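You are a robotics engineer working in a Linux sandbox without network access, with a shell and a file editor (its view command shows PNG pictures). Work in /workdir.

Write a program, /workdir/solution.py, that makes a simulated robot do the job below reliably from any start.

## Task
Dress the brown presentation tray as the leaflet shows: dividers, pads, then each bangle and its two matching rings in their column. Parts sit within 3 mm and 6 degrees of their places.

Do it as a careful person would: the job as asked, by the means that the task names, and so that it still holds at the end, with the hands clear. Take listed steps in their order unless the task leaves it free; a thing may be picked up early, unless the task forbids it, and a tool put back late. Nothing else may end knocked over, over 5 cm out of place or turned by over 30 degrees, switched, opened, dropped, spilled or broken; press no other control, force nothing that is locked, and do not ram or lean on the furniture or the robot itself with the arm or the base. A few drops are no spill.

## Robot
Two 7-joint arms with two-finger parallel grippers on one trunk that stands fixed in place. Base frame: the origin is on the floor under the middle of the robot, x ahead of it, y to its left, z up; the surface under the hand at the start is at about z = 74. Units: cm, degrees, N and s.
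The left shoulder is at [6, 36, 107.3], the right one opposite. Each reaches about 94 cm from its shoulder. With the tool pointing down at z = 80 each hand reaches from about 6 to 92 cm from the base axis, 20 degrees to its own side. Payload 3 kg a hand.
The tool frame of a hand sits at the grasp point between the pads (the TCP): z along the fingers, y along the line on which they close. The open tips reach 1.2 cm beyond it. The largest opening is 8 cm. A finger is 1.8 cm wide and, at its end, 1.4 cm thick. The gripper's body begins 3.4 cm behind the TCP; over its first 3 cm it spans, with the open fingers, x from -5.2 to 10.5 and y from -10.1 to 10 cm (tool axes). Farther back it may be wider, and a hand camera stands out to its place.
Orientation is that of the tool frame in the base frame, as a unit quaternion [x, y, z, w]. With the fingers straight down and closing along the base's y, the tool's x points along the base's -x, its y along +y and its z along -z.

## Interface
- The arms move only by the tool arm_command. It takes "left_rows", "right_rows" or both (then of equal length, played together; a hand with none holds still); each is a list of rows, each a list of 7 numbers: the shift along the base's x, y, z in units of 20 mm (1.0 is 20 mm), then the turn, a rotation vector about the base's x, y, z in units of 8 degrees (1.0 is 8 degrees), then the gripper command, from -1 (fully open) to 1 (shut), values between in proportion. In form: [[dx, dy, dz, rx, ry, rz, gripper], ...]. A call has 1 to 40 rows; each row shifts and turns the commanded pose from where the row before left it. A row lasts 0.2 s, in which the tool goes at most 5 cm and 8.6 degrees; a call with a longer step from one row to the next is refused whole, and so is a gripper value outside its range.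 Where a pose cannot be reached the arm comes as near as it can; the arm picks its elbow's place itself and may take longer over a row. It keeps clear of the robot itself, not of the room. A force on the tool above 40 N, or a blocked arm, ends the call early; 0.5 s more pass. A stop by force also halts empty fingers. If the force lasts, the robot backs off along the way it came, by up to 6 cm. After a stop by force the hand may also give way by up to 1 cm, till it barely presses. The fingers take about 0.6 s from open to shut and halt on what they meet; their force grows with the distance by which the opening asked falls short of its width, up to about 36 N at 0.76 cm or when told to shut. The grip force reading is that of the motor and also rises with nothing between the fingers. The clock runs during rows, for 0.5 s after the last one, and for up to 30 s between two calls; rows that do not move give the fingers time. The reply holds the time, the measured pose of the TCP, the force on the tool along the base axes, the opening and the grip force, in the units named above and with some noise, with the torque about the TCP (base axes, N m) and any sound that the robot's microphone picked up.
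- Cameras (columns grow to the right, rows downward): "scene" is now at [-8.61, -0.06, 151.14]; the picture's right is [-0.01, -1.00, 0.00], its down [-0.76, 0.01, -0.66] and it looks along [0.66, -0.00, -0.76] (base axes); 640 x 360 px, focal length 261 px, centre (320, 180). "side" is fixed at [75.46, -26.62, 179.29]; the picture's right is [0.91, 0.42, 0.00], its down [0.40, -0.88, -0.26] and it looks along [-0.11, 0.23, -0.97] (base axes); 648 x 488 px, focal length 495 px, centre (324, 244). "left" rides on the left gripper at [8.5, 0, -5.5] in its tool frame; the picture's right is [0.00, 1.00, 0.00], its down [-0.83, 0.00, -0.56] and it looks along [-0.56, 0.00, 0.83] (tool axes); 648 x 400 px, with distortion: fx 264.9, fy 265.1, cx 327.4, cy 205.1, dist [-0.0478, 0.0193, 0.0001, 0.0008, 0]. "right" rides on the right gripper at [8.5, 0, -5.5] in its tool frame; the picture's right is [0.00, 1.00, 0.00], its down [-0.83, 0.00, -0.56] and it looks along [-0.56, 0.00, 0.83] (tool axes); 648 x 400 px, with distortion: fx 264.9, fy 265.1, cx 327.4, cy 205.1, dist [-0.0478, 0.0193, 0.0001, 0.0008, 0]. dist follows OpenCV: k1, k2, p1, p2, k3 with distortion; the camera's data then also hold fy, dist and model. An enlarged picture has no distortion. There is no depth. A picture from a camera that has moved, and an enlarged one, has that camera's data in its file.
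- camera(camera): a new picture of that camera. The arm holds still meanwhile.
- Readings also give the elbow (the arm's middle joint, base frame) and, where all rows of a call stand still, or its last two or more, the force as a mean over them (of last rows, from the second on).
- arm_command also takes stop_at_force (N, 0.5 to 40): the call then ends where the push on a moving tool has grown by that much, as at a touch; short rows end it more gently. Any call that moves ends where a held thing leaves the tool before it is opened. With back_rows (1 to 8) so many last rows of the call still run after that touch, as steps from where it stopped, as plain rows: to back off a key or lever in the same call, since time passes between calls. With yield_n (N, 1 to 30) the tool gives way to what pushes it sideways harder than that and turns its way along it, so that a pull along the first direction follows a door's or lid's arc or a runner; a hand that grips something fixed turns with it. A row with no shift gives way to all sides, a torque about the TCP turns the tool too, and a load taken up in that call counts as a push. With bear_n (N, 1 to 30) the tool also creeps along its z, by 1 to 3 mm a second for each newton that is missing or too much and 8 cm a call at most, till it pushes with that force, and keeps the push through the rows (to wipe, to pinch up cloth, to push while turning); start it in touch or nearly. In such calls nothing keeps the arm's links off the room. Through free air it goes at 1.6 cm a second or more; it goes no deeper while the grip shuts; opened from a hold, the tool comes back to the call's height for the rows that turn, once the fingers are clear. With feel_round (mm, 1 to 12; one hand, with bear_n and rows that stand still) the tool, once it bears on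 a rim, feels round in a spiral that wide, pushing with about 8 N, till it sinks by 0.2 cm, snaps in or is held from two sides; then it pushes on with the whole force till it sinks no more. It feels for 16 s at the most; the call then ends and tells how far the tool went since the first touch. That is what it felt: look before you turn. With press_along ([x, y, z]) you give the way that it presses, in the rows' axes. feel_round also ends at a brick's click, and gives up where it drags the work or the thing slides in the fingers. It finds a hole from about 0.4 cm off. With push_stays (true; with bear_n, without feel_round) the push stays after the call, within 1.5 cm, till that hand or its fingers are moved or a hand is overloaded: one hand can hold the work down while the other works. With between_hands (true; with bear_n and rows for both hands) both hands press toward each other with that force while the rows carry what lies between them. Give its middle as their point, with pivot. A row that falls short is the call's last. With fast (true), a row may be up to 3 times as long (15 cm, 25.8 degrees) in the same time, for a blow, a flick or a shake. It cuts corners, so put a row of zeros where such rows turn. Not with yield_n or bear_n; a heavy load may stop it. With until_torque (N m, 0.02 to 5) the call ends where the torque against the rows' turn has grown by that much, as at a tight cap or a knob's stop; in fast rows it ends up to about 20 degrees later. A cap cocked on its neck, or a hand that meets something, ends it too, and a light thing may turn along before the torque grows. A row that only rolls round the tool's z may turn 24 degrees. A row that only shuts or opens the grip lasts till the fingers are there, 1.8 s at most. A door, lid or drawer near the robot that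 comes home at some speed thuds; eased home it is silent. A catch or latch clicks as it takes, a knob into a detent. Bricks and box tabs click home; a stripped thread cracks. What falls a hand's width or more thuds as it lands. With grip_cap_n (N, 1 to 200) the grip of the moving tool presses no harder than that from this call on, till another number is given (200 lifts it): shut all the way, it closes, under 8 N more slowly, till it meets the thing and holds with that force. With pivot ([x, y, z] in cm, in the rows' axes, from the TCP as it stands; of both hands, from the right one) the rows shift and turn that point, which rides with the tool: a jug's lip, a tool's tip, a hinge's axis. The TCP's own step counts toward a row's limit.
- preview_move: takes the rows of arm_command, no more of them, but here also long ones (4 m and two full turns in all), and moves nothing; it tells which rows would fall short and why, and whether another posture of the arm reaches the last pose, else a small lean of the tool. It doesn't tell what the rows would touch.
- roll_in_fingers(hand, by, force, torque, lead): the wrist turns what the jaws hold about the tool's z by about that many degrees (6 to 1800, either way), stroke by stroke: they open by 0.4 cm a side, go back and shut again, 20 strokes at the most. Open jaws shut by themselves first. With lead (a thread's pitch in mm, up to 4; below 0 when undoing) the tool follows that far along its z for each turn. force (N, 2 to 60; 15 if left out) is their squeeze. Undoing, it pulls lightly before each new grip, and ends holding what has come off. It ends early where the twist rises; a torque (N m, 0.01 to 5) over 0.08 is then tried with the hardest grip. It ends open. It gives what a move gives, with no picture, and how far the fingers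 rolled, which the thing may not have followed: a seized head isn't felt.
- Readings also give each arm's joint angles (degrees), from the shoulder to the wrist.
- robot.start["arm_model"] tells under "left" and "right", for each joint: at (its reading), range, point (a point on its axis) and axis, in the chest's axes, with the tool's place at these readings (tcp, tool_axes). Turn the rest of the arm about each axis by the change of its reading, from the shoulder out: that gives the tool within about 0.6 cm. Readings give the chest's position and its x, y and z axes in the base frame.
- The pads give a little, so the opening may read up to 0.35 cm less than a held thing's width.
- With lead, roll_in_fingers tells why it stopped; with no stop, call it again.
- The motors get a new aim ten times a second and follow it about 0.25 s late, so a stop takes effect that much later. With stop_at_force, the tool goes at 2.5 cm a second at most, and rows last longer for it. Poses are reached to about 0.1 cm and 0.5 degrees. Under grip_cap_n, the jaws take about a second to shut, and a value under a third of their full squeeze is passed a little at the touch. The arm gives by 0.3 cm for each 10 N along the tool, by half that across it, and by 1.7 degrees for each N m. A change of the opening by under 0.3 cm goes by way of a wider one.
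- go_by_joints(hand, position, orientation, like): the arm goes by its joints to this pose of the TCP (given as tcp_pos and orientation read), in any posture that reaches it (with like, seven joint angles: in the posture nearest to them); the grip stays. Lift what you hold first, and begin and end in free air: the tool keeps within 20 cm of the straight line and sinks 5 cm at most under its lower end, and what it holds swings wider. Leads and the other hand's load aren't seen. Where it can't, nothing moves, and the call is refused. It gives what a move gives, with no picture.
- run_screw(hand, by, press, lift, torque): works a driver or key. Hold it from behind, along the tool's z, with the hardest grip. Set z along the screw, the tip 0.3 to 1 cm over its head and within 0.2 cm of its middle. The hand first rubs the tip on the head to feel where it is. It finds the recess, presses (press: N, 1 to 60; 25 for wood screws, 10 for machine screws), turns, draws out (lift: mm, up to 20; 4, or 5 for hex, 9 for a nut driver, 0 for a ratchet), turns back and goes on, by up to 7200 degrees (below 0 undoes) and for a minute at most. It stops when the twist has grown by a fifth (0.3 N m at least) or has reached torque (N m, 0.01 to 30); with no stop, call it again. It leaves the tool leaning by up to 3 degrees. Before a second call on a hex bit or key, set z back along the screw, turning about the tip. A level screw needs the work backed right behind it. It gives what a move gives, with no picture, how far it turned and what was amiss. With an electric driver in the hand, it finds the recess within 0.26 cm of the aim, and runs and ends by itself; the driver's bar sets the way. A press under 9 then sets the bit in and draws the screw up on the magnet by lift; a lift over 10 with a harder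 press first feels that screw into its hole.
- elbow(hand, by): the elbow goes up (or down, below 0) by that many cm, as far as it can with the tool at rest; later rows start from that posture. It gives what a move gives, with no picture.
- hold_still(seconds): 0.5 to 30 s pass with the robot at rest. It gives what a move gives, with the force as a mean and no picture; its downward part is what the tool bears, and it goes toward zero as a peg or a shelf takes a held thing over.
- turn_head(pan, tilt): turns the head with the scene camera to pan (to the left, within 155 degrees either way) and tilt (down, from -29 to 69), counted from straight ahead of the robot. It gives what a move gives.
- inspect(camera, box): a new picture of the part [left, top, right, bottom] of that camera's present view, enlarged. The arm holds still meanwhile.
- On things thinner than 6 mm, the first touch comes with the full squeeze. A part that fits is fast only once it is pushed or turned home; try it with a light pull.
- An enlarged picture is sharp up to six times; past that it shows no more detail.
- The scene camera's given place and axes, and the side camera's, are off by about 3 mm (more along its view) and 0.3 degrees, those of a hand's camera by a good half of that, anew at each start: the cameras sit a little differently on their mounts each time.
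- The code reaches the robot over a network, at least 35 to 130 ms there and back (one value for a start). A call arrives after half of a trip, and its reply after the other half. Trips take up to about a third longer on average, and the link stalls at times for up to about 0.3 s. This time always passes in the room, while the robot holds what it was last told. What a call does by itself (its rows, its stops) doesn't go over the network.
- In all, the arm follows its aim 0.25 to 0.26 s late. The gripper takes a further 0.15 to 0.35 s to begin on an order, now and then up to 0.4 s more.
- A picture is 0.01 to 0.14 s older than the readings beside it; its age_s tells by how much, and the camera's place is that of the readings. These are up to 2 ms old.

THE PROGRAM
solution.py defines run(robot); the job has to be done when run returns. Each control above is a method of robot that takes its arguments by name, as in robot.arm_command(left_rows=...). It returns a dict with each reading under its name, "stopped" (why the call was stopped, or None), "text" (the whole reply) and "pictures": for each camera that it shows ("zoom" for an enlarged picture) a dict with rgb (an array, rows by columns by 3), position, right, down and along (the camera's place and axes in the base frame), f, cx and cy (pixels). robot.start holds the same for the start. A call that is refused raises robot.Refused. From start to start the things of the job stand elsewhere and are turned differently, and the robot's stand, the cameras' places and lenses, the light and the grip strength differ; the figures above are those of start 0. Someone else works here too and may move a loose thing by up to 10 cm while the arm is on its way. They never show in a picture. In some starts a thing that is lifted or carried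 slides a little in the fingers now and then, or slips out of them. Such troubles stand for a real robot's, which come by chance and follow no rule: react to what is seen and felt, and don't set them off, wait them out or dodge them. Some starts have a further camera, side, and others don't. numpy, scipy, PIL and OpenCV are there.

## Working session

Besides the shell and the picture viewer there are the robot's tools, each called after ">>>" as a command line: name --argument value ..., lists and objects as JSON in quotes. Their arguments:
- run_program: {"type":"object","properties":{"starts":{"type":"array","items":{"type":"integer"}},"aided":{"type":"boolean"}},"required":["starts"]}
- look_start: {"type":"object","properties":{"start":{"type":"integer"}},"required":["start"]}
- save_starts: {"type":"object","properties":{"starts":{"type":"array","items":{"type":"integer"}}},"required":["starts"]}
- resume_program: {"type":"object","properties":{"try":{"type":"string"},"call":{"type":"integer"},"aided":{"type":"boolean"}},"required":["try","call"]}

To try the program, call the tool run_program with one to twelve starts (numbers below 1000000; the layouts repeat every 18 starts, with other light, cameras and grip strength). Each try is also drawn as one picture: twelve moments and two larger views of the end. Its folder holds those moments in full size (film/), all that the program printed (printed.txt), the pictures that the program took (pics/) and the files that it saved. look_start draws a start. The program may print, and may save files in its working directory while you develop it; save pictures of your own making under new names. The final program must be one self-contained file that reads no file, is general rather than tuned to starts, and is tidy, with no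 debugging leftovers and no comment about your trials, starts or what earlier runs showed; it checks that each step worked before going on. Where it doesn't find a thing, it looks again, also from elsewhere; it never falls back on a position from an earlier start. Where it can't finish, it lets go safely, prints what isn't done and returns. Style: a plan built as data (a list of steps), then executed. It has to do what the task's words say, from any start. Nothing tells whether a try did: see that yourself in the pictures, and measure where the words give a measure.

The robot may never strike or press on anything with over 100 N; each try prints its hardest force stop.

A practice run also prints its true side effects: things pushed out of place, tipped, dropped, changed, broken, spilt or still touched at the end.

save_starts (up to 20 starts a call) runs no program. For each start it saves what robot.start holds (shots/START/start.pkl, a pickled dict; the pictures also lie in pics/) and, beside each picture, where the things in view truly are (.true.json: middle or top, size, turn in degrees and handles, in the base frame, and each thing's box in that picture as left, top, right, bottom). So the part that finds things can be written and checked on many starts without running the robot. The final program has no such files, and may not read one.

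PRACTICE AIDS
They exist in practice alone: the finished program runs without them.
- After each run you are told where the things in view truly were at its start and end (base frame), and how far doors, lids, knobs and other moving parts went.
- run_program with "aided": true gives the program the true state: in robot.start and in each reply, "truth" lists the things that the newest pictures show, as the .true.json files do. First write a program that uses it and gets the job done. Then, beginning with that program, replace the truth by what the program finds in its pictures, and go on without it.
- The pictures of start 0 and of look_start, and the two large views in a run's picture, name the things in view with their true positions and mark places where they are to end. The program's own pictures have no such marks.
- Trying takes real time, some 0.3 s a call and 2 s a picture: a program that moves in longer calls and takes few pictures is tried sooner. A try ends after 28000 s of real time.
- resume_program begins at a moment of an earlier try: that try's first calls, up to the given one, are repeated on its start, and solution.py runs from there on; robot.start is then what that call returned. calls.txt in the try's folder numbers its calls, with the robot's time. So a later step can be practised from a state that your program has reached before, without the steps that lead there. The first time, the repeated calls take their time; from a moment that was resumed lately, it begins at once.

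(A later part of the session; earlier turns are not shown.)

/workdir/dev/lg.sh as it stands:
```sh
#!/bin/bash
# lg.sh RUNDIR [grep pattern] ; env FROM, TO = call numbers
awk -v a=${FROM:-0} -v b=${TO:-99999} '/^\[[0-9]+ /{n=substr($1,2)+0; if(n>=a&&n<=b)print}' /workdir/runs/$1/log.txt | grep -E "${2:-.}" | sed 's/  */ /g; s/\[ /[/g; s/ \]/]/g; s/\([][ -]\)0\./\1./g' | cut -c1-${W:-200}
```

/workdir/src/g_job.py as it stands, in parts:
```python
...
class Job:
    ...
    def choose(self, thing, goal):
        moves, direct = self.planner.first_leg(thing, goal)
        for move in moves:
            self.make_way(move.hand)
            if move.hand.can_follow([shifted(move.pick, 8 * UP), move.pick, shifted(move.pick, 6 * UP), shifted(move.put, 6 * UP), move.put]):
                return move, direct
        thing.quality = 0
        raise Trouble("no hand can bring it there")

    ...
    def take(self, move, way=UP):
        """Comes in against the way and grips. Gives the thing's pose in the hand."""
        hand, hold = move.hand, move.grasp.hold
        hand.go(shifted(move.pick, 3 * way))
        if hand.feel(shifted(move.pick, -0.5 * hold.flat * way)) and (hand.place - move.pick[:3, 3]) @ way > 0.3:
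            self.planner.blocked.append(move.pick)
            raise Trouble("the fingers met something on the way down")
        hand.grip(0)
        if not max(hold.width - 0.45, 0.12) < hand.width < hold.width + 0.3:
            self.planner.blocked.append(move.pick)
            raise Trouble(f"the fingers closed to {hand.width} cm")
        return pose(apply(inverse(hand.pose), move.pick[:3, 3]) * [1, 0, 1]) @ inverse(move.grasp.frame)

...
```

```bash
cd /workdir; for r in 110 111 113 114 115; do echo "== $r"; W=110 dev/lg.sh 019_start$r "STEP|TROUBLE|FORCED| draw|limit" | sed -E 's/ cpu [0-9]+//; s/^\[([0-9]+) [0-9]+s\]/\1/; s/TROUBLE /!/; s/STEP //; s/(draw [a-z]+ cost [^ ]+).*/\1/; s/STOP stopped in (row [0-9]+).*/40N \1/; s/the fingers met something on the way down/met/; s/FORCED //; s/!forced drop//; s/no hand can bring it there/nohand/; s/ \[.*//' | awk '{n=$1; $1=""; if($0==last||$0=="")next; if($0 ~ /divider|pad$|bangle$|ring$/){ if($0==st) next; st=$0; printf "\n%s%s:",n,$0} else printf " %s%s;",n,$0}' | grep ":." | cut -c1-420; done
```

```text
== 110
42 long divider: 60 !index -1 is out of bounds for axis 0 with size 0 File "solution.py", line 545, in <genexpr>; 78 !index -1 is out of bounds for axis 0 with size 0 File "solution.py", line 545, in <genexpr>;
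100 left short divider: 106 SWIVEL -22;
123 right short divider: 129 SWIVEL -32;
196 left ring pad: 201 SWIVEL 14;
212 middle ring pad: 228 !it has swivelled too far in the fingers;
244 right ring pad: 249 SWIVEL -14;
366 left yellow ring: 380 DROP strip; 401 draw left cost .7;
420 right yellow ring: 433 DROP strip; 455 draw left cost 2.7; 468 40N row 18; 474 !stopped in row 18 (left hand): the force on the tool passed its limit at 40 N (the readings; 474 PRINT right yellow ring: stopped in row 18 (left hand): the force on the tool passed its limit at 4; 491 !it has swivelled too far in the fingers; 497 !nohand; 500 !it isn't where it was; 510 !nohand; 513 !it isn't where it was; 543 !nohan
543 left green ring: 549 !nohand; 552 !it isn't where it was; 558 !nohand; 561 !it isn't where it was; 587 !nohand; 591 !it isn't where it was; 647 !it isn't to be seen; 703 !it isn't to be seen;
703 right green ring: 761 !nohand; 766 !it isn't where it was;
== 111
41 long divider: 59 !index -1 is out of bounds for axis 0 with size 0 File "solution.py", line 545, in <genexpr>; 78 !index -1 is out of bounds for axis 0 with size 0 File "solution.py", line 545, in <genexpr>; 96 !index -1 is out of bounds for axis 0 with size 0 File "solution.py", line 545, in <genexpr>; 114 !index -1 is out of bounds for axis 0 with size 0 File "solution.py", line 545, in <genexpr>; 132 !index -1 
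220 left short divider: 227 SWIVEL -22;
242 right short divider: 249 SWIVEL -32;
315 left ring pad: 320 SWIVEL 14;
331 middle ring pad: 352 !stopped in row 9 (right hand): the held thing left the tool; 378 !it doesn't show clearly;
398 right ring pad: 403 SWIVEL -14;
414 red bangle: 427 !stopped in row 13 (left hand): the held thing left the tool; 443 !met; 455 !met; 467 !met; 480 !met; 480 !nohand; 483 !it isn't where it was; 490 !nohand;
490 yellow bangle: 490 !nohand; 493 !it isn't where it was; 495 !nohand; 498 !it isn't where it was;
== 113
41 long divider: 59 !index -1 is out of bounds for axis 0 with size 0 File "solution.py", line 545, in <genexpr>;
82 left short divider: 88 SWIVEL -22; 100 !it has swivelled too far in the fingers;
123 right short divider: 130 SWIVEL -10;
195 left ring pad: 200 SWIVEL 14;
228 right ring pad: 233 SWIVEL -14; 244 !it has swivelled too far in the fingers;
323 left red ring: 339 DROP strip; 359 draw right cost .8;
381 right red ring: 396 DROP strip; 420 draw left cost .7;
445 left yellow ring: 461 DROP strip; 484 draw left cost .8; 501 !met; 509 !nohand; 516 !it isn't where it was; 516 !nohand; 523 !it isn't where it was; 530 !nohand; 533 !it isn't where it was;
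533 right yellow ring: 540 !nohand; 543 !it isn't where it was; 550 !nohand; 553 !it isn't where it was; 560 !nohand; 563 !it isn't where it was; 570 !nohand; 573 !it isn't where it was;
573 left green ring: 573 !nohand;
== 114
41 long divider: 60 !index -1 is out of bounds for axis 0 with size 0 File "solution.py", line 545, in <genexpr>;
87 left short divider: 95 SWIVEL -22; 107 !it has swivelled too far in the fingers;
130 right short divider: 137 SWIVEL -32;
205 left ring pad: 210 SWIVEL 14;
237 right ring pad: 242 SWIVEL -14;
289 green bangle: 301 !stopped in row 11 (left hand): the held thing left the tool; 339 !it doesn't show clearly;
359 left red ring: 373 DROP strip;
409 right red ring: 421 DROP strip; 440 draw left cost .7;
461 left yellow ring: 474 DROP strip; 480 !it isn't where it was;
500 right yellow ring: 519 draw left cost .7; 538 !row 1 steps farther than a row can; nothing moved .py", line 1292, in travel; 555 !row 1 steps farther than a row can; nothing moved .py", line 1292, in travel; 571 !stopped in row 2 (left hand): the arm was blocked; 574 !it isn't where it was; 585 !it isn't where it was; 605 !nohand; 607 !it isn't where it was; 619 !it isn't to be seen;
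619 left green ring: 619 !nohand; 619 !it isn't where it was; 619 !nohand; 619 !it isn't where it was; 631 !nohand; 631 !it isn't where it was;
== 115
64 left short divider: 70 SWIVEL -22;
85 right short divider: 92 SWIVEL -32; 104 !it has swivelled too far in the fingers;
176 left ring pad: 181 SWIVEL 14; 192 !it has swivelled too far in the fingers;
211 middle ring pad: 227 !it has swivelled too far in the fingers; 243 !it has swivelled too far in the fingers; 259 !it has swivelled too far in the fingers; 275 !it has swivelled too far in the fingers; 291 !it has swivelled too far in the fingers; 307 !it has swivelled too far in the fingers;
323 right ring pad: 329 SWIVEL -14;
401 left red ring: 413 DROP strip; 438 draw left cost .8;
459 right red ring: 474 40N row 10; 477 !it has swivelled too far in the fingers;
496 left yellow ring: 513 !it has swivelled too far in the fingers;
535 right yellow ring: 545 40N row 13; 551 !stopped in row 13 (right hand): the force on the tool passed its limit at 40 N (the readin; 551 PRINT right yellow ring: stopped in row 13 (right hand): the force on the tool passed its limit at; 593 !it doesn't show clearly; 638 !it doesn't show clearly; 684 !it doesn't show clearly; 730 !it doesn't show clearly; 775 !it doesn't show clearly; 820 !it doesn't show clearly; 
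865 left green ring: 875 40N row 20; 881 !stopped in row 20 (right hand): the force on the tool passed its limit at 40 N (the readin; 881 PRINT left green ring: stopped in row 20 (right hand): the force on the tool passed its limit at 4; 900 40N row 11; 903 !it has swivelled too far in the fingers; 945 !it doesn't show clearly;
```

```bash
cd /workdir; FROM=211 TO=245 W=170 dev/lg.sh 019_start115 "choose|near|held|took" | head -12; echo; FROM=459 TO=478 W=170 dev/lg.sh 019_start115 "choose|near|held|took|STOP|tray|elbow|aside" ; echo;  FROM=535 TO=552 W=170 dev/lg.sh 019_start115 "choose|near|held|took|STOP|tray|elbow|aside"; echo; FROM=484 TO=516 W=260 dev/lg.sh 019_start113 "choose|near|held|took|STOP|elbow|aside|preview|feel" | head -24
```

```text
[212 402s] choose right cost 1.0/0.0 pick [39.41 -19.86 77.03] yaw -.3 tilt .3 put [66.25 -6.87 78.11] yaw 90.6 tilt .1 
[216 409s] near True [40.69 -19.92 73.84] yaw -90.9 tilt .2 [.66, .7] est-true [-.02 -.11 -.12]
[219 415s] took w 1.44 err [-.03 -.09 .] f [.2 -.3 -1.1]
[221 419s] held [.01 .03 1.53 -42.27 .07 .22] w 1.44 [.55, .69] est-true [.01 -1.45 .9]
[228 434s] choose right cost 1.0/0.0 pick [36.83 -5.52 76.55] yaw .9 tilt .0 put [66.23 -6.86 78.13] yaw 90.6 tilt .1 
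[232 438s] near True [38.58 -5.55 73.79] yaw 91.4 tilt .2 [.59, .59] est-true [-.03 -.05 -.17]
[235 444s] took w 1.42 err [. -.05 .12] f [.1 -.4 .2]
[237 448s] held [. .04 1.6 -41.32 -.01 .01] w 1.42 [.34, .48] est-true [.04 -1.37 .94]
[244 463s] choose right cost 1.0/0.0 pick [36.75 -5.37 76.59] yaw .9 tilt .1 put [66.23 -6.82 78.08] yaw 90.6 tilt .1 

[459 859s] tray True [62.46 -5.39 75.51] yaw .7 tilt 4.1 [.74, .76] .73
[461 864s] choose right cost .7/0.0 pick [50.45 -33.69 76.62] yaw 90.0 tilt .0 put [58.64 .28 77.9] yaw 90.7 tilt 4.1 
[466 871s] near True [50.22 -33.57 76.34] yaw .0 tilt .2 [.67, .72] est-true [-.08 -.07 -.06]
[469 878s] took w 2.29 err [.09 . .19] f [.8 . 1.4]
[471 882s] tray True [62.47 -5.49 75.43] yaw .7 tilt 5.9 [.72, .88] .37
[471 882s] held [.04 -.03 .06 -.16 -2.34 .] w 2.29 [.54, .53] est-true [.06 -.1 -.03]
[474 891s] STOP stopped in row 10 (right hand): the force on the tool passed its limit at 40 N (the readings are from after the stop); the commanded pose is now the measu
[474 891s] aside [41.43 -5.72 74.94] yaw 90.8 tilt .3
[478 895s] choose right cost 2.0/1.0 pick [41.43 -5.72 75.84] yaw 90.8 tilt .3 put [58.65 .21 77.83] yaw 90.7 tilt 5.9 

[535 1000s] tray True [62.46 -5.48 75.44] yaw .6 tilt 32.2 [.56, .82] .64
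[536 1000s] choose right cost .4/0.0 pick [55.45 -28.67 76.64] yaw 90.0 tilt .0 put [66.32 -7.72 77.57] yaw 90.6 tilt 32.2 
[541 1008s] near True [55.25 -28.58 76.32] yaw -.0 tilt .1 [.79, .81] est-true [-.05 -.08 -.08]
[544 1014s] took w 2.27 err [-.03 -.01 -.03] f [1.5 1.1 .]
[545 1018s] STOP stopped in row 13 (right hand): the force on the tool passed its limit at 40 N (the readings are from after the stop); the commanded pose is now the meas
[548 1025s] aside [41.13 -5.6 74.94] yaw 90.8 tilt .2
[552 1030s] choose right cost 2.4/1.8 pick [41.13 -5.73 75.83] yaw 90.8 tilt 8.2 put [66.32 -7.88 77.61] yaw 90.6 tilt 33.1 

[485 863s] choose left cost 3.5/2.5 pick [68.27 4.53 77.99] yaw .0 tilt .0 put [66.13 6.43 77.94] yaw -90.3 tilt 15.3 
[487 869s] elbow left [24.13 12.66 121.52] [27.68 19.49 125.06]
[490 874s] elbow left [25.48 16.59 125.04] [27.1 19.86 126.57]
[492 878s] near True [68.34 4.12 76.98] yaw .0 tilt .0 [.7, .74] est-true [-.06 .02 .08]
[493 878s] choose left cost 11.5/3.3 pick [68.31 3.98 77.97] yaw -105.0 tilt 8.0 put [66.13 6.29 78.07] yaw -90.4 tilt 17.2 
[494 901s] elbow left [24.78 12.38 119.44] [28.56 18.24 123.32]
[496 906s] near True [68.35 4.12 76.96] yaw .0 tilt .1 [.66, .61] est-true [-.05 .02 .06]
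[498 910s] feel True off [.01 -.07 .69] f [.1 -.3 1.]
[503 916s] elbow left [24.67 13.77 122.01] [28.11 19.05 124.87]
[507 922s] elbow left [22.24 12.9 123.82] [26.31 19.88 127.4]
[509 926s] near False [68.35 4.12 76.96] yaw .0 tilt .1 [.0, .0] est-true [-.15 .12 .06]
[511 934s] elbow left [25.38 16.54 125.1] [27.06 19.77 126.19]
```

```bash
cd /workdir && wc -l src/*.py && cat src/a_geom.py src/b_parts.py
```

```text
  212 src/a_geom.py
  112 src/b_parts.py
  348 src/c_vision.py
  165 src/d_hand.py
  194 src/e_bench.py
  211 src/f_planner.py
  525 src/g_job.py
 1767 total
import itertools
from collections import namedtuple
from dataclasses import dataclass

import cv2
import numpy as np
from scipy.spatial import cKDTree
from scipy.spatial.transform import Rotation


# ------------------------------------------------------------------ poses (4 x 4; cm and degrees)

def turn(vector):
    return Rotation.from_rotvec(vector, degrees=True).as_matrix()


def turn_vector(matrix):
    return Rotation.from_matrix(matrix).as_rotvec(degrees=True)


def pose(place=(0, 0, 0), axes=None, yaw=0.0):
    T = np.eye(4)
    T[:3, :3] = turn([0, 0, yaw]) if axes is None else axes
    T[:3, 3] = place
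    return T


def inverse(T):
    return pose(-T[:3, :3].T @ T[:3, 3], T[:3, :3].T)


def apply(T, points):
    return np.asarray(points, float) @ T[:3, :3].T + T[:3, 3]


def nudged(T, step):
    """T moved by a shift and a turn vector, both in its own axes."""
    return T @ pose(step[:3], turn(step[3:]))


def shifted(T, shift):
    return pose(shift) @ T


def difference(A, B):
    """The step for which nudged(A, step) is B."""
    D = inverse(A) @ B
    return np.r_[D[:3, 3], turn_vector(D[:3, :3])]


def within(step, distance, angle):
    return np.linalg.norm(step[:3]) < distance and np.linalg.norm(step[3:]) < angle


def yaw_of(T):
    return float(np.degrees(np.arctan2(T[1, 0] - T[0, 1], T[0, 0] + T[1, 1])))


def tilt_of(T):
    return float(np.degrees(np.arccos(np.clip(abs(T[2, 2]), 0, 1))))


def wrapped(angle, period=360.0):
    return (angle + period / 2) % period - period / 2


def unit(v):
    return v / (np.linalg.norm(v, axis=-1, keepdims=True) + 1e-12)


def span(low, high, step):
    return np.linspace(low, high, int(np.ceil((high - low) / step - 1e-9)) + 1)


def grid(*axes):
    return np.stack(np.meshgrid(*axes, indexing="ij"), -1).reshape(-1, len(axes))


# ------------------------------------------------------------------ shapes

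class Box:
    def __init__(self, x, y, z):
        self.low, self.high = np.sort(np.array([x, y, z], float), axis=1).T

    def holds(self, points, margin=0.0):
        return ((points > self.low - margin) & (points < self.high + margin)).all(-1)

    def edges(self, spacing):
        """Rows of: point, direction, the normals on either side, sharpness, length."""
        rows, axes = [], np.eye(3)
        middle, half = (self.low + self.high) / 2, (self.high - self.low) / 2
        for k, a, b in itertools.product(range(3), (-1, 1), (-1, 1)):
            n1, n2 = a * axes[(k + 1) % 3], b * axes[(k + 2) % 3]
            count = max(1, round(2 * half[k] / spacing))
            for t in (np.arange(count) + 0.5) / count * 2 - 1:
                rows.append(np.r_[middle + (n1 + n2 + t * axes[k]) * half, axes[k], n1, n2, 1, 2 * half[k] / count])
        return np.array(rows)

    def skin(self, spacing):
        points = grid(*[span(a, b, spacing) for a, b in zip(self.low, self.high)])
        return points[~self.holds(points, -1e-6)]


class Lathe:
    """A body of revolution about z. Its profile of (radius, z) runs counter-clockwise."""

    def __init__(self, profile, y=0.0, smooth=()):
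        self.profile, self.axis, self.smooth = np.array(profile, float), np.array([0, y, 0.0]), smooth
        radius, z = self.profile[:, 0].max(), self.profile[:, 1]
        self.low, self.high = self.axis + [-radius, -radius, z.min()], self.axis + [radius, radius, z.max()]
        self.sides = np.roll(self.profile, -1, 0) - self.profile
        self.normals = unit(self.sides[:, ::-1] * [1, -1])

    def holds(self, points, margin=0.0):
        r, z = np.hypot(points[..., 0], points[..., 1] - self.axis[1]), points[..., 2]
        inside = np.ones(r.shape, bool)
        for start, side, normal in zip(self.profile, self.sides, self.normals):
            if start[0] > 0 or side[0] > 0:
                inside &= (r - start[0]) * normal[0] + (z - start[1]) * normal[1] < margin
        return inside

    @staticmethod
    def spun(pair, angles):
        return np.stack([pair[0] * np.cos(angles), pair[0] * np.sin(angles), np.full(len(angles), pair[1])], 1)

    def edges(self, spacing):
        count = 8 * max(5, round(self.high[0] * np.pi / 4 / spacing))
        angles, half, ones = np.arange(count) * 2 * np.pi / count, np.pi / count, np.ones((count, 1))
        rows = []
        for k, (corner, side, normal) in enumerate(zip(self.profile, self.sides, self.normals)):
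            if corner[0] > 0:
                rows.append(np.hstack([self.axis + self.spun(corner, angles), self.spun((1, 0), angles + np.pi / 2),
                                       self.spun(self.normals[k - 1], angles), self.spun(normal, angles),
                                       ones * (k not in self.smooth), ones * 2 * half * corner[0]]))
            if corner[0] > 0 and normal[0] > 0.1:
                pieces = max(1, round(np.linalg.norm(side) / spacing))
                for t in (np.arange(pieces) + 0.5) / pieces:
                    rows.append(np.hstack([self.axis + self.spun(corner + t * side, angles), self.spun(unit(side), angles),
                                           self.spun(normal, angles - half), self.spun(normal, angles + half),
                                           ones * 0, ones * np.linalg.norm(side) / pieces]))
        return np.vstack(rows)

    def skin(self, spacing):
        rows = []
        for corner, side in zip(self.profile, self.sides):
            for t in span(0, 1, spacing / np.linalg.norm(side))[:-1]:
                pair = corner + t * side
                rows.append(self.axis + self.spun(pair, span(0, 2 * np.pi, spacing / max(pair[0], spacing))[:-1]))
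        return np.vstack(rows)


class Shape:
    """A union of solids, with the edges that a camera can see of it.

    stress gives each edge point its weight, so that telling features count for more.
    """

    def __init__(self, solids, spacing=0.15, stress=None, rounding=0.0):
        self.solids, self.rounding = solids, rounding
        self.low = np.min([s.low for s in solids], 0)
        self.high = np.max([s.high for s in solids], 0)
        self.corners = grid(*zip(self.low, self.high))
        self.skin = np.vstack([s.skin(max(0.3, 2 * spacing)) for s in solids])
        rows = np.vstack([s.edges(spacing) for s in solids])
        point, n1, n2 = rows[:, 0:3], rows[:, 6:9], rows[:, 9:12]
        free = np.ones(len(rows), bool)
        for a, b in ((n1, n2), (n2, n1)):
            free &= ~self.holds(point + 0.02 * a - 0.01 * b) & ~self.holds(point + 0.02 * a + 0.01 * b)
        if stress:
            rows[:, 13] *= stress(point)
        self.rows = rows[free & (rows[:, 13] > 0)]

    def holds(self, points, margin=0.0):
        inside = np.zeros(points.shape[:-1], bool)
        for solid in self.solids:
            inside |= solid.holds(points, margin)
        return inside

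    def hides(self, points, eye, margin):
        """Whether the shape, grown by margin, lies between each point and the eye."""
        hidden = np.zeros(len(points), bool)
        ray = eye - points + 1e-9
        origins, slowness = points.T.copy(), 1 / ray.T.copy()
        for solid in [self, *self.solids]:
            a, b = ((bound[:, None] - origins) * slowness for bound in (solid.low - margin, solid.high + margin))
            enter, leave = np.minimum(a, b).max(0, initial=0), np.maximum(a, b).min(0, initial=1)
            hit = np.flatnonzero((enter < leave) & ~hidden)
            if len(hit) and isinstance(solid, Lathe):
                t = np.linspace(enter[hit], leave[hit], 24)
                hit = hit[solid.holds(points[hit] + t[..., None] * ray[hit], margin).any(0)]
            if solid is not self:
                hidden[hit] = True
            elif not len(hit):
                break
        return hidden

    def outline(self, eye, count):
        """About count points, evenly spread on the edges seen from the eye, and their directions."""
        point, along, n1, n2, sharp, length = np.split(self.rows, [3, 6, 9, 12, 13], 1)
        sight = unit(eye - point)
        f1, f2 = (sight * n1).sum(1), (sight * n2).sum(1)
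        seen = ((f1 > 0) != (f2 > 0)) | ((sharp[:, 0] > 0) & (np.minimum(f1, f2) > 0.03))
        seen = np.flatnonzero(seen)
        seen = seen[~self.hides(point[seen], eye, -0.025)]
        run = np.cumsum(length[seen, 0] * np.linalg.norm(np.cross(along[seen], sight[seen]), axis=1))
        seen = seen[np.unique(np.searchsorted(run, (np.arange(count) + 0.5) / count * run[-1]))]
        point, along, n1, n2 = point[seen], along[seen], n1[seen], n2[seen]
        across = unit(np.cross(along, sight[seen]))
        across *= np.sign((across * (n1 + n2)).sum(1, keepdims=True))
        across = np.where((np.minimum(f1, f2)[seen] > 0)[:, None], unit(n1 + n2), across)
        return point + self.rounding * sharp[seen] * (across - n1 - n2), along


# ------------------------------------------------------------------ the things of the job
# Each has its origin in the middle of its underside, except for the round ones (their middle)
# and the tray (the middle of its floor).

TABLE_Z, MAT_THICKNESS = 74.0, 1.0
PITCH, RIM, FLOOR = 7.5, 1.8, 0.5
DIVIDER_HEIGHT, PAD_HEIGHT, PEG_OFFSET = 2.5, 1.0, 1.8


def tray_shape(divided=False):
    inner_x, inner_y, wall, groove, slot = 7.35, 11.1, 0.9, 0.4, 0.18
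    z = (-FLOOR, RIM)
    solids = [Box((-inner_x, inner_x), (-inner_y, inner_y), (-FLOOR, 0))]
    for s in (-1, 1):
        solids.append(Box((s * (inner_x + groove), s * (inner_x + wall)), (-inner_y - wall, inner_y + wall), z))
        solids.append(Box((-inner_x - groove, inner_x + groove), (s * (inner_y + groove), s * (inner_y + wall)), z))
        for y in ((-inner_y, -PITCH / 2 - slot), (-PITCH / 2 + slot, PITCH / 2 - slot), (PITCH / 2 + slot, inner_y)):
            solids.append(Box((s * inner_x, s * (inner_x + groove)), y, z))
        for x in ((-inner_x - groove, -slot), (slot, inner_x + groove)):
            solids.append(Box(x, (s * inner_y, s * (inner_y + groove)), z))
        if divided:
            solids.append(Box((-7.675, 7.675), (s * PITCH / 2 - 0.15, s * PITCH / 2 + 0.15), (0, DIVIDER_HEIGHT)))
    if divided:
        solids.append(Box((-0.15, 0.15), (-11.425, 11.425), (0, DIVIDER_HEIGHT)))
    return Shape(solids, stress=lambda p: p[:, 2] > RIM - 0.01)


def divider_shape(length, notches, notch_on_top):
    """It lies along its x."""
    lower, upper = (0, DIVIDER_HEIGHT / 2), (DIVIDER_HEIGHT / 2, DIVIDER_HEIGHT)
    whole, cut = (lower, upper) if notch_on_top else (upper, lower)
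    ends = [-length / 2] + [x + s * 0.19 for x in notches for s in (-1, 1)] + [length / 2]
    solids = [Box((-length / 2, length / 2), (-0.15, 0.15), whole)]
    solids += [Box(x, (-0.15, 0.15), cut) for x in zip(ends[::2], ends[1::2])]
    return Shape(solids, spacing=0.06, stress=lambda p: np.where(np.abs(p[:, :1] - ends).min(1) < 0.01, 4, 1))


def pad_shape(posts):
    base = Box((-3.55, 3.55), (-3.55, 3.55), (0.08, PAD_HEIGHT))
    return Shape([base] + posts, stress=lambda p: np.where(p[:, 2] > PAD_HEIGHT + 0.01, 2, 1), rounding=0.08)


def post(radius, shoulder, top_radius, top, y=0.0):
    return Lathe([(0, 0.5), (radius, 0.5), (radius, shoulder), (top_radius, top), (0, top)], y, smooth=(2, 3))


def band_shape(inner, edge, outer, half):
    belly = outer - (outer - edge) / 4
    profile = [(inner, -half), (edge, -half), (belly, -half / 2), (outer, 0), (belly, half / 2), (edge, half), (inner, half)]
    return Shape([Lathe(profile, smooth=(1, 2, 3, 4, 5))])


# rest: height of the origin over what it lies on; period: the turn after which it looks the same
Kind = namedtuple("Kind", "name shape rest period colours")
RESINS = ("red", "yellow", "green")
LONG = Kind("long divider", divider_shape(22.85, (-PITCH / 2, PITCH / 2), True), 0.0, 180, ("pink",))
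SHORT = Kind("short divider", divider_shape(15.35, (0,), False), 0.0, 180, ("pink",))
BANGLE_PAD = Kind("bangle pad", pad_shape([post(2.5, 2.95, 2.33, 3.2)]), 0.0, 90, ("cream",))
RING_PAD = Kind("ring pad", pad_shape([post(0.75, 3.2, 0.41, 4.0, s * PEG_OFFSET) for s in (-1, 1)]), 0.0, 180, ("cream",))
BANGLE = Kind("bangle", band_shape(2.9, 3.19, 3.3, 0.8), 0.8, 0, RESINS)
RING = Kind("ring", band_shape(0.88, 1.1, 1.17, 0.38), 0.4, 0, RESINS)
TRAY = Kind("tray", tray_shape(), FLOOR, 180, ())
DIVIDED_TRAY = tray_shape(divided=True)
LEAFLET = Kind("leaflet", Shape([Box((0, 0.05), (-21, 21), (0, 29.7))], spacing=0.4), 0.0, 360, ())
MAT = Kind("mat", Shape([Box((-13.9, 13.9), (-42, 42), (0, MAT_THICKNESS))], spacing=0.3), 0.0, 180, ())
DIVIDERS, PADS, BANDS = (LONG, SHORT), (BANGLE_PAD, RING_PAD), (BANGLE, RING)

# What the dividers and the rings stand in at first, in their own axes.
RACK = Kind("rack", Shape([Box((s * 4.8, s * 6.6), (-1.7, 1.7), (-0.25, 0.8)) for s in (-1, 1)]), 0.25, 180, ())
STAND = Kind("stand", Shape([Lathe([(0, -1.4), (0.9, -1.4), (0.9, -0.4), (0, -0.4)])]), 1.4, 0, ())
HOLDERS = {LONG.name: RACK, SHORT.name: RACK, RING.name: STAND}

# Ranges of log(red / green) and log(green / blue) against white, and the share of a thing that has to show them.
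TINTS = {"red": ((0.3, 2.0), (-0.3, 0.17), 0.17),
         "yellow": ((0.02, 0.3), (0.33, 2.0), 0.34),
         "green": ((-2.0, -0.06), (-0.03, 0.6), 0.17),
         "pink": ((0.07, 0.27), (-0.12, 0.12), 0.45),
         "cream": ((-0.15, 0.15), (-0.13, 0.17), 0.6)}


@dataclass(eq=False)
class Thing:
    kind: Kind
    pose: np.ndarray
    colour: str = ""
    quality: float = 1.0

    @property
    def place(self):
        return self.pose[:3, 3]

    @property
    def points(self):
        return apply(self.pose, self.kind.shape.skin)

    def holds(self, points, margin=0.0):
        return self.kind.shape.holds(apply(inverse(self.pose), points), margin)

    def hides(self, points, eye, margin=0.08):
        back = inverse(self.pose)
        return self.kind.shape.hides(apply(back, points), apply(back, eye), margin)


def copies(kind, T, step=15):
    """The poses that look the same as T."""
    return [T @ pose(yaw=angle) for angle in np.arange(0, 360, kind.period or step)]


def nearest_copy(kind, T, like):
    angle = yaw_of(inverse(T) @ like)
    return T @ pose(yaw=angle - wrapped(angle, kind.period) if kind.period else angle)
```

```bash
cd /workdir && cat src/c_vision.py
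```

```text
# ------------------------------------------------------------------ pictures

def tones(rgb):
    """log(red / green), log(green / blue) and log(green) of each pixel."""
    red, green, blue = np.moveaxis(np.log(np.asarray(rgb, np.float32) + 10), -1, 0)
    return np.stack([red - green, green - blue, green], -1)


def white_of(picture):
    """A camera's colour cast, from the bright part of a wide picture."""
    pixels = np.asarray(picture["rgb"])[::4, ::4].reshape(-1, 3)
    pixels = tones(pixels[pixels.max(1) <= max(250, np.median(pixels.max(1)))])
    return np.median(pixels[pixels[:, 2] >= np.percentile(pixels[:, 2], 85)], 0) * [1, 1, 0]


class View:
    """A picture with its camera and its edges. mount corrects the camera's given place."""

    def __init__(self, picture, mount, white, camera="scene"):
        self.white, self.camera = white, camera
        self.rgb = np.asarray(picture["rgb"], np.uint8)
        self.height, self.width = self.rgb.shape[:2]
        self.lens = np.array([[picture["f"], 0, picture["cx"] - 0.5],
                              [0, picture.get("fy", picture["f"]), picture["cy"] - 0.5], [0, 0, 1]], float)
        if picture.get("dist") is not None:
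            maps = cv2.initUndistortRectifyMap(self.lens, np.array(picture["dist"], float), None, self.lens,
                                               (self.width, self.height), cv2.CV_32FC1)
            self.rgb = cv2.remap(self.rgb, *maps, cv2.INTER_LANCZOS4, borderMode=cv2.BORDER_REPLICATE)
        self.tones = tones(cv2.GaussianBlur(self.rgb, (0, 0), 0.6)) - white
        axes = np.array([picture["right"], picture["down"], picture["along"]], float).T
        self.given = pose(picture["position"], Rotation.from_matrix(axes).as_matrix())
        self.pose = nudged(self.given, mount)
        self.covered = np.zeros((self.height, self.width), np.uint8)
        image = cv2.GaussianBlur(np.log(self.rgb.astype(np.float32) + 50), (0, 0), 0.8)
        gx, gy = cv2.Scharr(image, -1, 1, 0) / 32, cv2.Scharr(image, -1, 0, 1) / 32
        self.tensor = np.dstack([(gx * gx).sum(2), (gx * gy).sum(2), (gy * gy).sum(2)])
        self.faint = max(4 * float(np.median(self.tensor[..., 0] + self.tensor[..., 2])), 0.012 ** 2)
        self.maps = {}

    @property
    def eye(self):
        return self.pose[:3, 3]

    def rays(self, vectors):
        """Homogeneous pixels."""
        return vectors @ (self.pose[:3, :3] @ self.lens.T)

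    def project(self, points):
        rays = self.rays(points - self.eye)
        return rays[..., :2] / np.maximum(rays[..., 2:], 0.1)

    def pixel_size(self, point):
        return max(float((point - self.eye) @ self.pose[:3, 2]), 1.0) / self.lens[0, 0]

    def shows(self, pixels, border=3):
        u, v = np.round(pixels[..., 0]).astype(int), np.round(pixels[..., 1]).astype(int)
        inside = (u >= border) & (u < self.width - border) & (v >= border) & (v < self.height - border)
        return inside & (self.covered[np.clip(v, 0, self.height - 1), np.clip(u, 0, self.width - 1)] == 0)

    def hull(self, points):
        return cv2.convexHull(np.clip(self.project(points), -9999, 9999).astype(np.int32))

    def cover(self, points):
        cv2.fillConvexPoly(self.covered, self.hull(points), 1)

    def enlarged(self, robot, points):
        """A new, enlarged picture of these points, from a camera that hasn't moved since this one."""
        pixels = self.project(points)
        low = np.clip(pixels.min(0) - 3, 0, [self.width - 24, self.height - 24])
        high = np.clip(pixels.max(0) + 3, low + 24, [self.width, self.height])
        reply = robot.inspect(camera=self.camera, box=[int(v) for v in (*low, *high)])
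        return View(reply["pictures"]["zoom"], difference(self.given, self.pose), self.white, self.camera)

    def tinted(self, colour):
        (a, b), (c, d), _ = TINTS[colour]
        return (self.tones[..., 0] > a) & (self.tones[..., 0] < b) & (self.tones[..., 1] > c) & (self.tones[..., 1] < d)

    def sample(self, image, points, blockers=()):
        """The image's values at those of the points that are in sight."""
        pixels = self.project(points)
        seen = self.shows(pixels)
        for other in blockers:
            seen &= ~other.hides(points, self.eye)
        u, v = np.round(pixels[seen]).astype(int).T
        return image[v, u]

    @staticmethod
    def energy(tensor, normal_x, normal_y):
        """The squared contrast across an edge, and the same less that along the edge."""
        across = tensor[..., 0] * normal_x ** 2 + 2 * tensor[..., 1] * normal_x * normal_y + tensor[..., 2] * normal_y ** 2
        return across, np.maximum(across - 3 * (tensor[..., 0] + tensor[..., 2] - across), 0)

    def edge_maps(self, slack):
        """For twelve directions, one under the other: how well an edge runs that way within slack pixels."""
        if slack not in self.maps:
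            disc = cv2.getStructuringElement(cv2.MORPH_ELLIPSE, (2 * slack + 1, 2 * slack + 1))
            maps = []
            for angle in np.arange(12) * np.pi / 12:
                energy = self.energy(self.tensor, np.float32(np.cos(angle)), np.float32(np.sin(angle)))[1]
                strength = cv2.blur(energy / (energy + np.float32(4 * self.faint)), (3, 3))
                strength = cv2.GaussianBlur(cv2.dilate(strength, disc), (0, 0), 0.5 + slack / 2)
                maps.append(strength - 0.5 * cv2.GaussianBlur(strength, (0, 0), 4 + 3 * slack))
            maps = np.array(maps)
            maps[:, self.covered > 0] = maps[:, 0] = maps[:, -1] = maps[:, :, 0] = maps[:, :, -1] = 0.1
            self.maps[slack] = maps.reshape(-1, self.width)
        return self.maps[slack]

    def edges_near(self, pixels, normals, reach, keep=5):
        """The offsets and strengths of the best edges along each normal."""
        t = np.arange(-np.ceil(reach) - 1, np.ceil(reach) + 1.1, 0.5)
        q = (pixels[:, None] + t[:, None] * normals[:, None]).astype(np.float32)
        tensor = sum(cv2.remap(self.tensor, q[..., 0] - np.float32(s * normals[:, 1:]), q[..., 1] + np.float32(s * normals[:, :1]),
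                               cv2.INTER_CUBIC, borderMode=cv2.BORDER_REPLICATE) for s in (-1, 0, 1)) / 3
        across, energy = self.energy(tensor, normals[:, :1], normals[:, 1:])
        g = np.sqrt(np.maximum(across, 1e-12))
        before, at, after = g[:, :-2], g[:, 1:-1], g[:, 2:]
        strength = energy / (energy + self.faint) * np.sqrt(g / cv2.dilate(g, np.ones((1, 17))))
        strength = strength[:, 1:-1] * ((at > before) & (at >= after) & self.shows(q[:, 1:-1], 1))
        offset = t[1:-1] + 0.25 * np.clip((before - after) / np.minimum(before - 2 * at + after, -1e-9), -2, 2)
        best = np.argsort(-strength, 1)[:, :keep]
        return np.take_along_axis(offset, best, 1), np.take_along_axis(strength, best, 1)

    def outline(self, shape, T, count, blockers=()):
        """The shape's visible edge points: in its own axes, as pixels, and their normals there."""
        local, along = shape.outline(apply(inverse(T), self.eye), count)
        points = apply(T, local)
        seen = (points - self.eye) @ self.pose[:3, 2] > 1
        for other in blockers:
            seen &= ~other.hides(points, self.eye)
        pixels = self.project(points[seen])
        tangent = unit(self.project(apply(T, local + 1e-3 * along)[seen]) - pixels)
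        return local[seen], pixels, tangent[:, ::-1] * [-1, 1]


def search(shape, view, turns, places, step, blockers=(), best=1, apart=2.0):
    """The best poses, as (score, pose), among all the turns at all the places."""
    places = places[view.shows(view.project(places), -40)]
    if not len(places):
        return []
    size = min(np.linalg.norm(places.mean(0) - view.eye) * 0.3, 100 * step)
    cells = np.unique(((places[:, :2] - places[:, :2].min(0)) // size).astype(int) @ [1000, 1], return_inverse=True)[1]
    scores, which = np.full(len(places), -1.0), np.zeros(len(places), int)
    for cell in range(cells.max() + 1):
        members = np.flatnonzero(cells == cell)
        middle, rays = places[members].mean(0), view.rays(places[members] - view.eye).astype(np.float32)
        maps = view.edge_maps(int(np.clip(round(0.45 * step / view.pixel_size(middle)), 1, 9)))
        for k, axes in enumerate(turns):
            local, _, normals = view.outline(shape, pose(middle, axes), 64, blockers)
            if len(local) < 8:
                continue
            way = np.round(np.arctan2(normals[:, 1], normals[:, 0]) * 12 / np.pi).astype(int) % 12
            u, v, depth = (np.add.outer(a, b) for a, b in zip(rays.T, view.rays(local @ axes.T).T.astype(np.float32)))
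            depth = np.maximum(depth, np.float32(0.1))
            v = np.clip(v / depth, 0, view.height - 1) + (way * view.height).astype(np.float32)
            score = cv2.remap(maps, u / depth, v, cv2.INTER_NEAREST, borderMode=cv2.BORDER_REPLICATE).mean(1)
            better = score > scores[members]
            scores[members[better]], which[members[better]] = score[better], k
    found = []
    while len(found) < best and scores.max() > 0:
        k = int(scores.argmax())
        found.append((float(scores[k]), pose(places[k], turns[which[k]])))
        scores[np.linalg.norm(places - places[k], axis=1) < apart] = -1
    return found


# quality: the share of the visible edges that the pictures show; seen: the share of them in view
Fit = namedtuple("Fit", "pose quality seen")
Evidence = namedtuple("Evidence", "slope offset strength noise weight")
CREDIBLE, OUTLINE_POINTS = 0.38, 260


def gather(shape, T, frame, view, spread, blockers):
    """Edges near the outline, and how the outline moves with a nudge of a frame in T (and of the camera)."""
    local, pixels, normals = view.outline(shape, T, OUTLINE_POINTS, blockers)
    shown = view.shows(pixels)
    if shown.sum() < 10:
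        return None
    local, pixels, normals = local[shown], pixels[shown], normals[shown]
    moved = [nudged(T @ frame, step) @ inverse(frame) for step in 1e-3 * np.eye(6)]
    if len(spread) > 6:
        moved += [view.pose @ inverse(nudged(view.pose, step)) @ T for step in 1e-3 * np.eye(6)]
    slope = np.stack([((view.project(apply(M, local)) - pixels) * normals).sum(1) * 1e3 for M in moved], 1)
    if shape.high[1] < 0.2 and abs(unit(apply(inverse(T), view.eye))[1]) < 0.25:
        slope[:, [0, 2, 4]] = 0         # a plate seen edge-on shows only where its plane is
    if shape.high.max() < 1.5:          # a small, shiny thing's size doesn't tell how far away it is
        sight = unit(view.eye - T[:3, 3]) @ (T @ frame)[:3, :3]
        slope[:, :3] -= np.outer(slope[:, :3] @ sight, sight)
    noise = float(np.hypot(0.45, 0.014 / view.pixel_size(apply(T, local.mean(0)))))
    reach = np.clip(2 * np.percentile(np.linalg.norm(slope * spread, axis=1), 90) + 3 * noise, 3, 40)
    offset, strength = view.edges_near(pixels, normals, reach)
    return Evidence(slope, offset, strength, np.full(len(local), noise), np.full(len(local), 50.0 / OUTLINE_POINTS))


def settle(evidence, centre, doubt, spread, starts):
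    """The step that lays the outline best on the edges, under a prior (centre, doubt)."""
    slope, offset, strength, noise, weight = (np.concatenate(part) for part in zip(*evidence))
    steps = np.random.default_rng(0).normal(size=(starts, len(centre))) * spread
    steps[0] = 0
    width = max(0.5 * np.median(np.linalg.norm(slope * spread, axis=1) / noise), 1.0)
    pairs = (slope[:, :, None] * slope[:, None]).reshape(len(slope), -1)
    for blur in [*np.geomspace(min(width, 8.0), 1.0, 6), 1.0, 1.0]:
        moved = steps @ slope.T
        match, target = np.zeros_like(moved), np.zeros_like(moved)
        for at, strong in zip(offset.T, strength.T):
            value = strong * np.exp(-0.25 * np.minimum(np.square((moved - at) / (blur * noise), dtype=np.float32), 60))
            match, target = np.maximum(match, value), np.where(value > match, at, target)
        pull = match * weight / (blur * noise) ** 2
        stiffness = (pull @ pairs).reshape(len(steps), len(centre), -1) + np.diag(doubt ** -2.0)
        steps = np.linalg.solve(stiffness, ((pull * target) @ slope + centre / doubt ** 2)[..., None])[..., 0]
    score = match @ weight - 0.25 * (((steps - centre) / doubt) ** 2).sum(1)
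    best = int(score.argmax())
    return steps[best], float(match[best].mean())


def refine(shape, start, views, doubt, blockers=(), frame=np.eye(4)):
    """The pose that fits the views best. doubt: how far it may be from start, along and about the frame's axes."""
    doubt = np.array(doubt, float)
    T, quality, seen = start, 0.0, 0.0
    for share, starts in ((1.0, 60), (0.35, 20), (0.05, 1)):
        evidence = [e for e in (gather(shape, T, frame, view, doubt * share, blockers) for view in views) if e]
        if not evidence:
            return Fit(T, 0.0, 0.0)
        step, quality = settle(evidence, difference(T @ frame, start @ frame), doubt, doubt * share, starts)
        T, seen = nudged(T @ frame, step) @ inverse(frame), max(len(e.noise) for e in evidence) / OUTLINE_POINTS
    return Fit(T, quality, seen)


def refine_at_rest(shape, start, views, doubt, blockers):
    """The same for a thing that lies level, unless leaning fits clearly better."""
    if tilt_of(start) > 40:
        return refine(shape, start, views, doubt, blockers)
    level = refine(shape, pose(start[:3, 3], yaw=yaw_of(start)), views, (*doubt[:3], 0.4, 0.4, doubt[5]), blockers)
    if tilt_of(start) < 5 and not 0.15 < level.quality < 0.72:
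        return level
    leaning = max((refine(shape, T, views, doubt, blockers) for T in (start, level.pose)), key=lambda fit: fit.quality)
    return leaning if leaning.quality > level.quality + 0.05 else level


def calibrate(shape, start, views):
    """The pose of a thing at rest, and the camera's mount, from views taken at several poses."""
    T, mount, quality = start, np.zeros(6), 0.0
    doubt = np.array([1, 1, 1, 0.15, 0.15, 3, 0.2, 0.2, 0.2, 0.2, 0.2, 0.2])
    spread = np.array([0.15, 0.15, 0.15, 0.1, 0.1, 0.3, 0.15, 0.15, 0.15, 0.15, 0.15, 0.15])
    for share, starts in ((1.0, 40), (0.5, 20), (0.1, 1), (0.05, 1)):
        for view in views:
            view.pose = nudged(view.given, mount)
        evidence = [e for e in (gather(shape, T, np.eye(4), view, spread * share, ()) for view in views) if e]
        if not evidence:
            break
        step, quality = settle(evidence, np.r_[difference(T, start), -mount], doubt, spread * share, starts)
        T, mount = nudged(T, step[:6]), mount + step[6:]
    return Fit(T, quality, 1.0), mount


def colour_of(thing, view, blockers):
    """The colour that the thing shows, or "" where its surface doesn't look as it should."""
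    kind, skin = thing.kind, thing.kind.shape.skin
    radius = np.hypot(skin[:, 0], skin[:, 1])
    if kind is BANGLE_PAD:
        top = view.sample(view.tensor, apply(thing.pose, skin[(skin[:, 2] > 3.1) & (radius < 1.9)]), blockers)
        if len(top) > 20 and np.percentile(top[:, 0] + top[:, 2], 90) > max(2 * view.faint, (0.45 * view.pixel_size(thing.place)) ** 2):
            return ""
    points = apply(thing.pose, skin[radius > radius.min() + 0.1] if kind in BANDS else skin)
    points = points[~thing.hides(points, view.eye, -0.03)]
    shares = {}
    for colour in kind.colours:
        mask = view.tinted(colour)
        inside = view.sample(mask, points, blockers)
        shares[colour] = inside.sum() / max(len(inside), 8) / TINTS[colour][2] * (1.7 if kind is BANGLE else 1)
        if kind in BANDS:
            around = apply(thing.pose, Lathe.spun((radius.max() + 0.7, 0), np.arange(0, 6.2, 0.2)))
            shares[colour] *= view.sample(mask, around, [thing]).sum() < 12
    colour = max(shares, key=shares.get)
    return colour if shares[colour] > 1 else ""


def turns_of(kind, any_way):
    """How a thing may lie, in groups: as it usually does, or any way that it can come to rest."""
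    step = 4 if kind in DIVIDERS else 8
    level = [turn([0, 0, angle]) for angle in np.arange(0, kind.period or 1, step)]
    if not any_way:
        return [level]
    if kind in DIVIDERS:
        return [level] + [[turn([0, 0, angle]) @ turn([roll, 0, 0]) for roll in rolls for angle in range(0, 360, step)]
                          for rolls in ((30, 60), (90,))]
    tilts, ways = ((25, 50, 90), 30) if kind in BANDS else ((20,), 60)
    leans = [turn(turn([0, 0, way]) @ [tilt, 0, 0]) for tilt in tilts for way in range(0, 360, ways)]
    return [level, [lean @ axes for lean in leans for axes in level]]


def recognise(kind, T, view, blockers, doubt):
    """The thing that the view shows near T, or None."""
    fit = refine_at_rest(kind.shape, T, [view], doubt, blockers)
    thing = Thing(kind, fit.pose, quality=fit.quality * min(1.0, fit.seen / 0.5))
    if thing.quality > CREDIBLE - 0.08 * (kind in BANDS) and not any(clash(thing, other) for other in blockers):
        thing.colour = colour_of(thing, view, blockers)
    return thing if thing.colour else None


def spot(kind, view, places, step, blockers, count, any_way=False, height_doubt=0.8):
    """The things of a kind that the view shows at any of the places."""
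    size = float(kind.shape.high[:2].max())
    reach = int(min(size, 3.5 if kind in BANDS else 1.5) / view.pixel_size(places.mean(0))) + 1
    tinted = np.any([view.tinted(colour) for colour in kind.colours], 0).astype(np.uint8)
    near = cv2.dilate(cv2.medianBlur(tinted, 3), np.ones((2 * reach + 1, 2 * reach + 1), np.uint8))
    places = places[view.shows(view.project(places))]
    places = places[view.sample(near, places) > 0]
    for other in blockers:
        if other.kind is LEAFLET:
            places = places[~other.hides(places, view.eye, 0.5 * min(size, 3.5))]
    lean = 3 if kind in DIVIDERS and not any_way else 8
    found = [recognise(kind, T, view, blockers, (0.6, 0.6, height_doubt, lean, lean, 4)) for turns in turns_of(kind, any_way)
             for _, T in search(kind.shape, view, turns, places, step, blockers, count, min(size, 2.0))]
    return [thing for thing in found if thing]


def stains(thing, view, places, others):
    """The few places at which a thing's colour shows most, apart from the other things that have it."""
    mask = view.tinted(thing.colour).astype(np.float32)
    for other in others:
        if other.colour == thing.colour or other.kind is LEAFLET:
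            cv2.fillConvexPoly(mask, view.hull(apply(other.pose, 1.15 * other.kind.shape.skin)), 0)
    size = int(2 * thing.kind.shape.high[0] / view.pixel_size(thing.place)) + 1
    places = places[view.shows(view.project(places))]
    shares = view.sample(cv2.blur(mask, (size, size)), places)
    for _ in range(3):
        if shares.max(initial=0) > 0.06:
            place = places[shares.argmax()]
            shares[np.linalg.norm(places - place, axis=1) < 3] = 0
            yield place


def clash(a, b):
    """Whether a sighting claims the room of another thing."""
    if np.linalg.norm(a.place - b.place) > 35:
        return False
    if a.kind is b.kind is RING:
        return np.linalg.norm(a.place - b.place) < 1.6
    if b.kind is LEAFLET:
        return b.holds(a.points).any()
    if b.kind is TRAY:
        return a.kind in DIVIDERS and b.holds(a.points, 0.5).mean() > 0.45 and tilt_of(a.pose) < 45
    if a.kind in BANDS and b.kind in PADS or b.kind in BANDS and a.kind in PADS:
        band, pad = (a, b) if a.kind in BANDS else (b, a)
        return pad.holds(band.points, -0.35).mean() > 0.25
    margin = 0.5 if a.kind in DIVIDERS and b.kind in DIVIDERS else 0.1
    return max(a.holds(b.points, margin).mean(), b.holds(a.points, margin).mean()) > 0.15
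```

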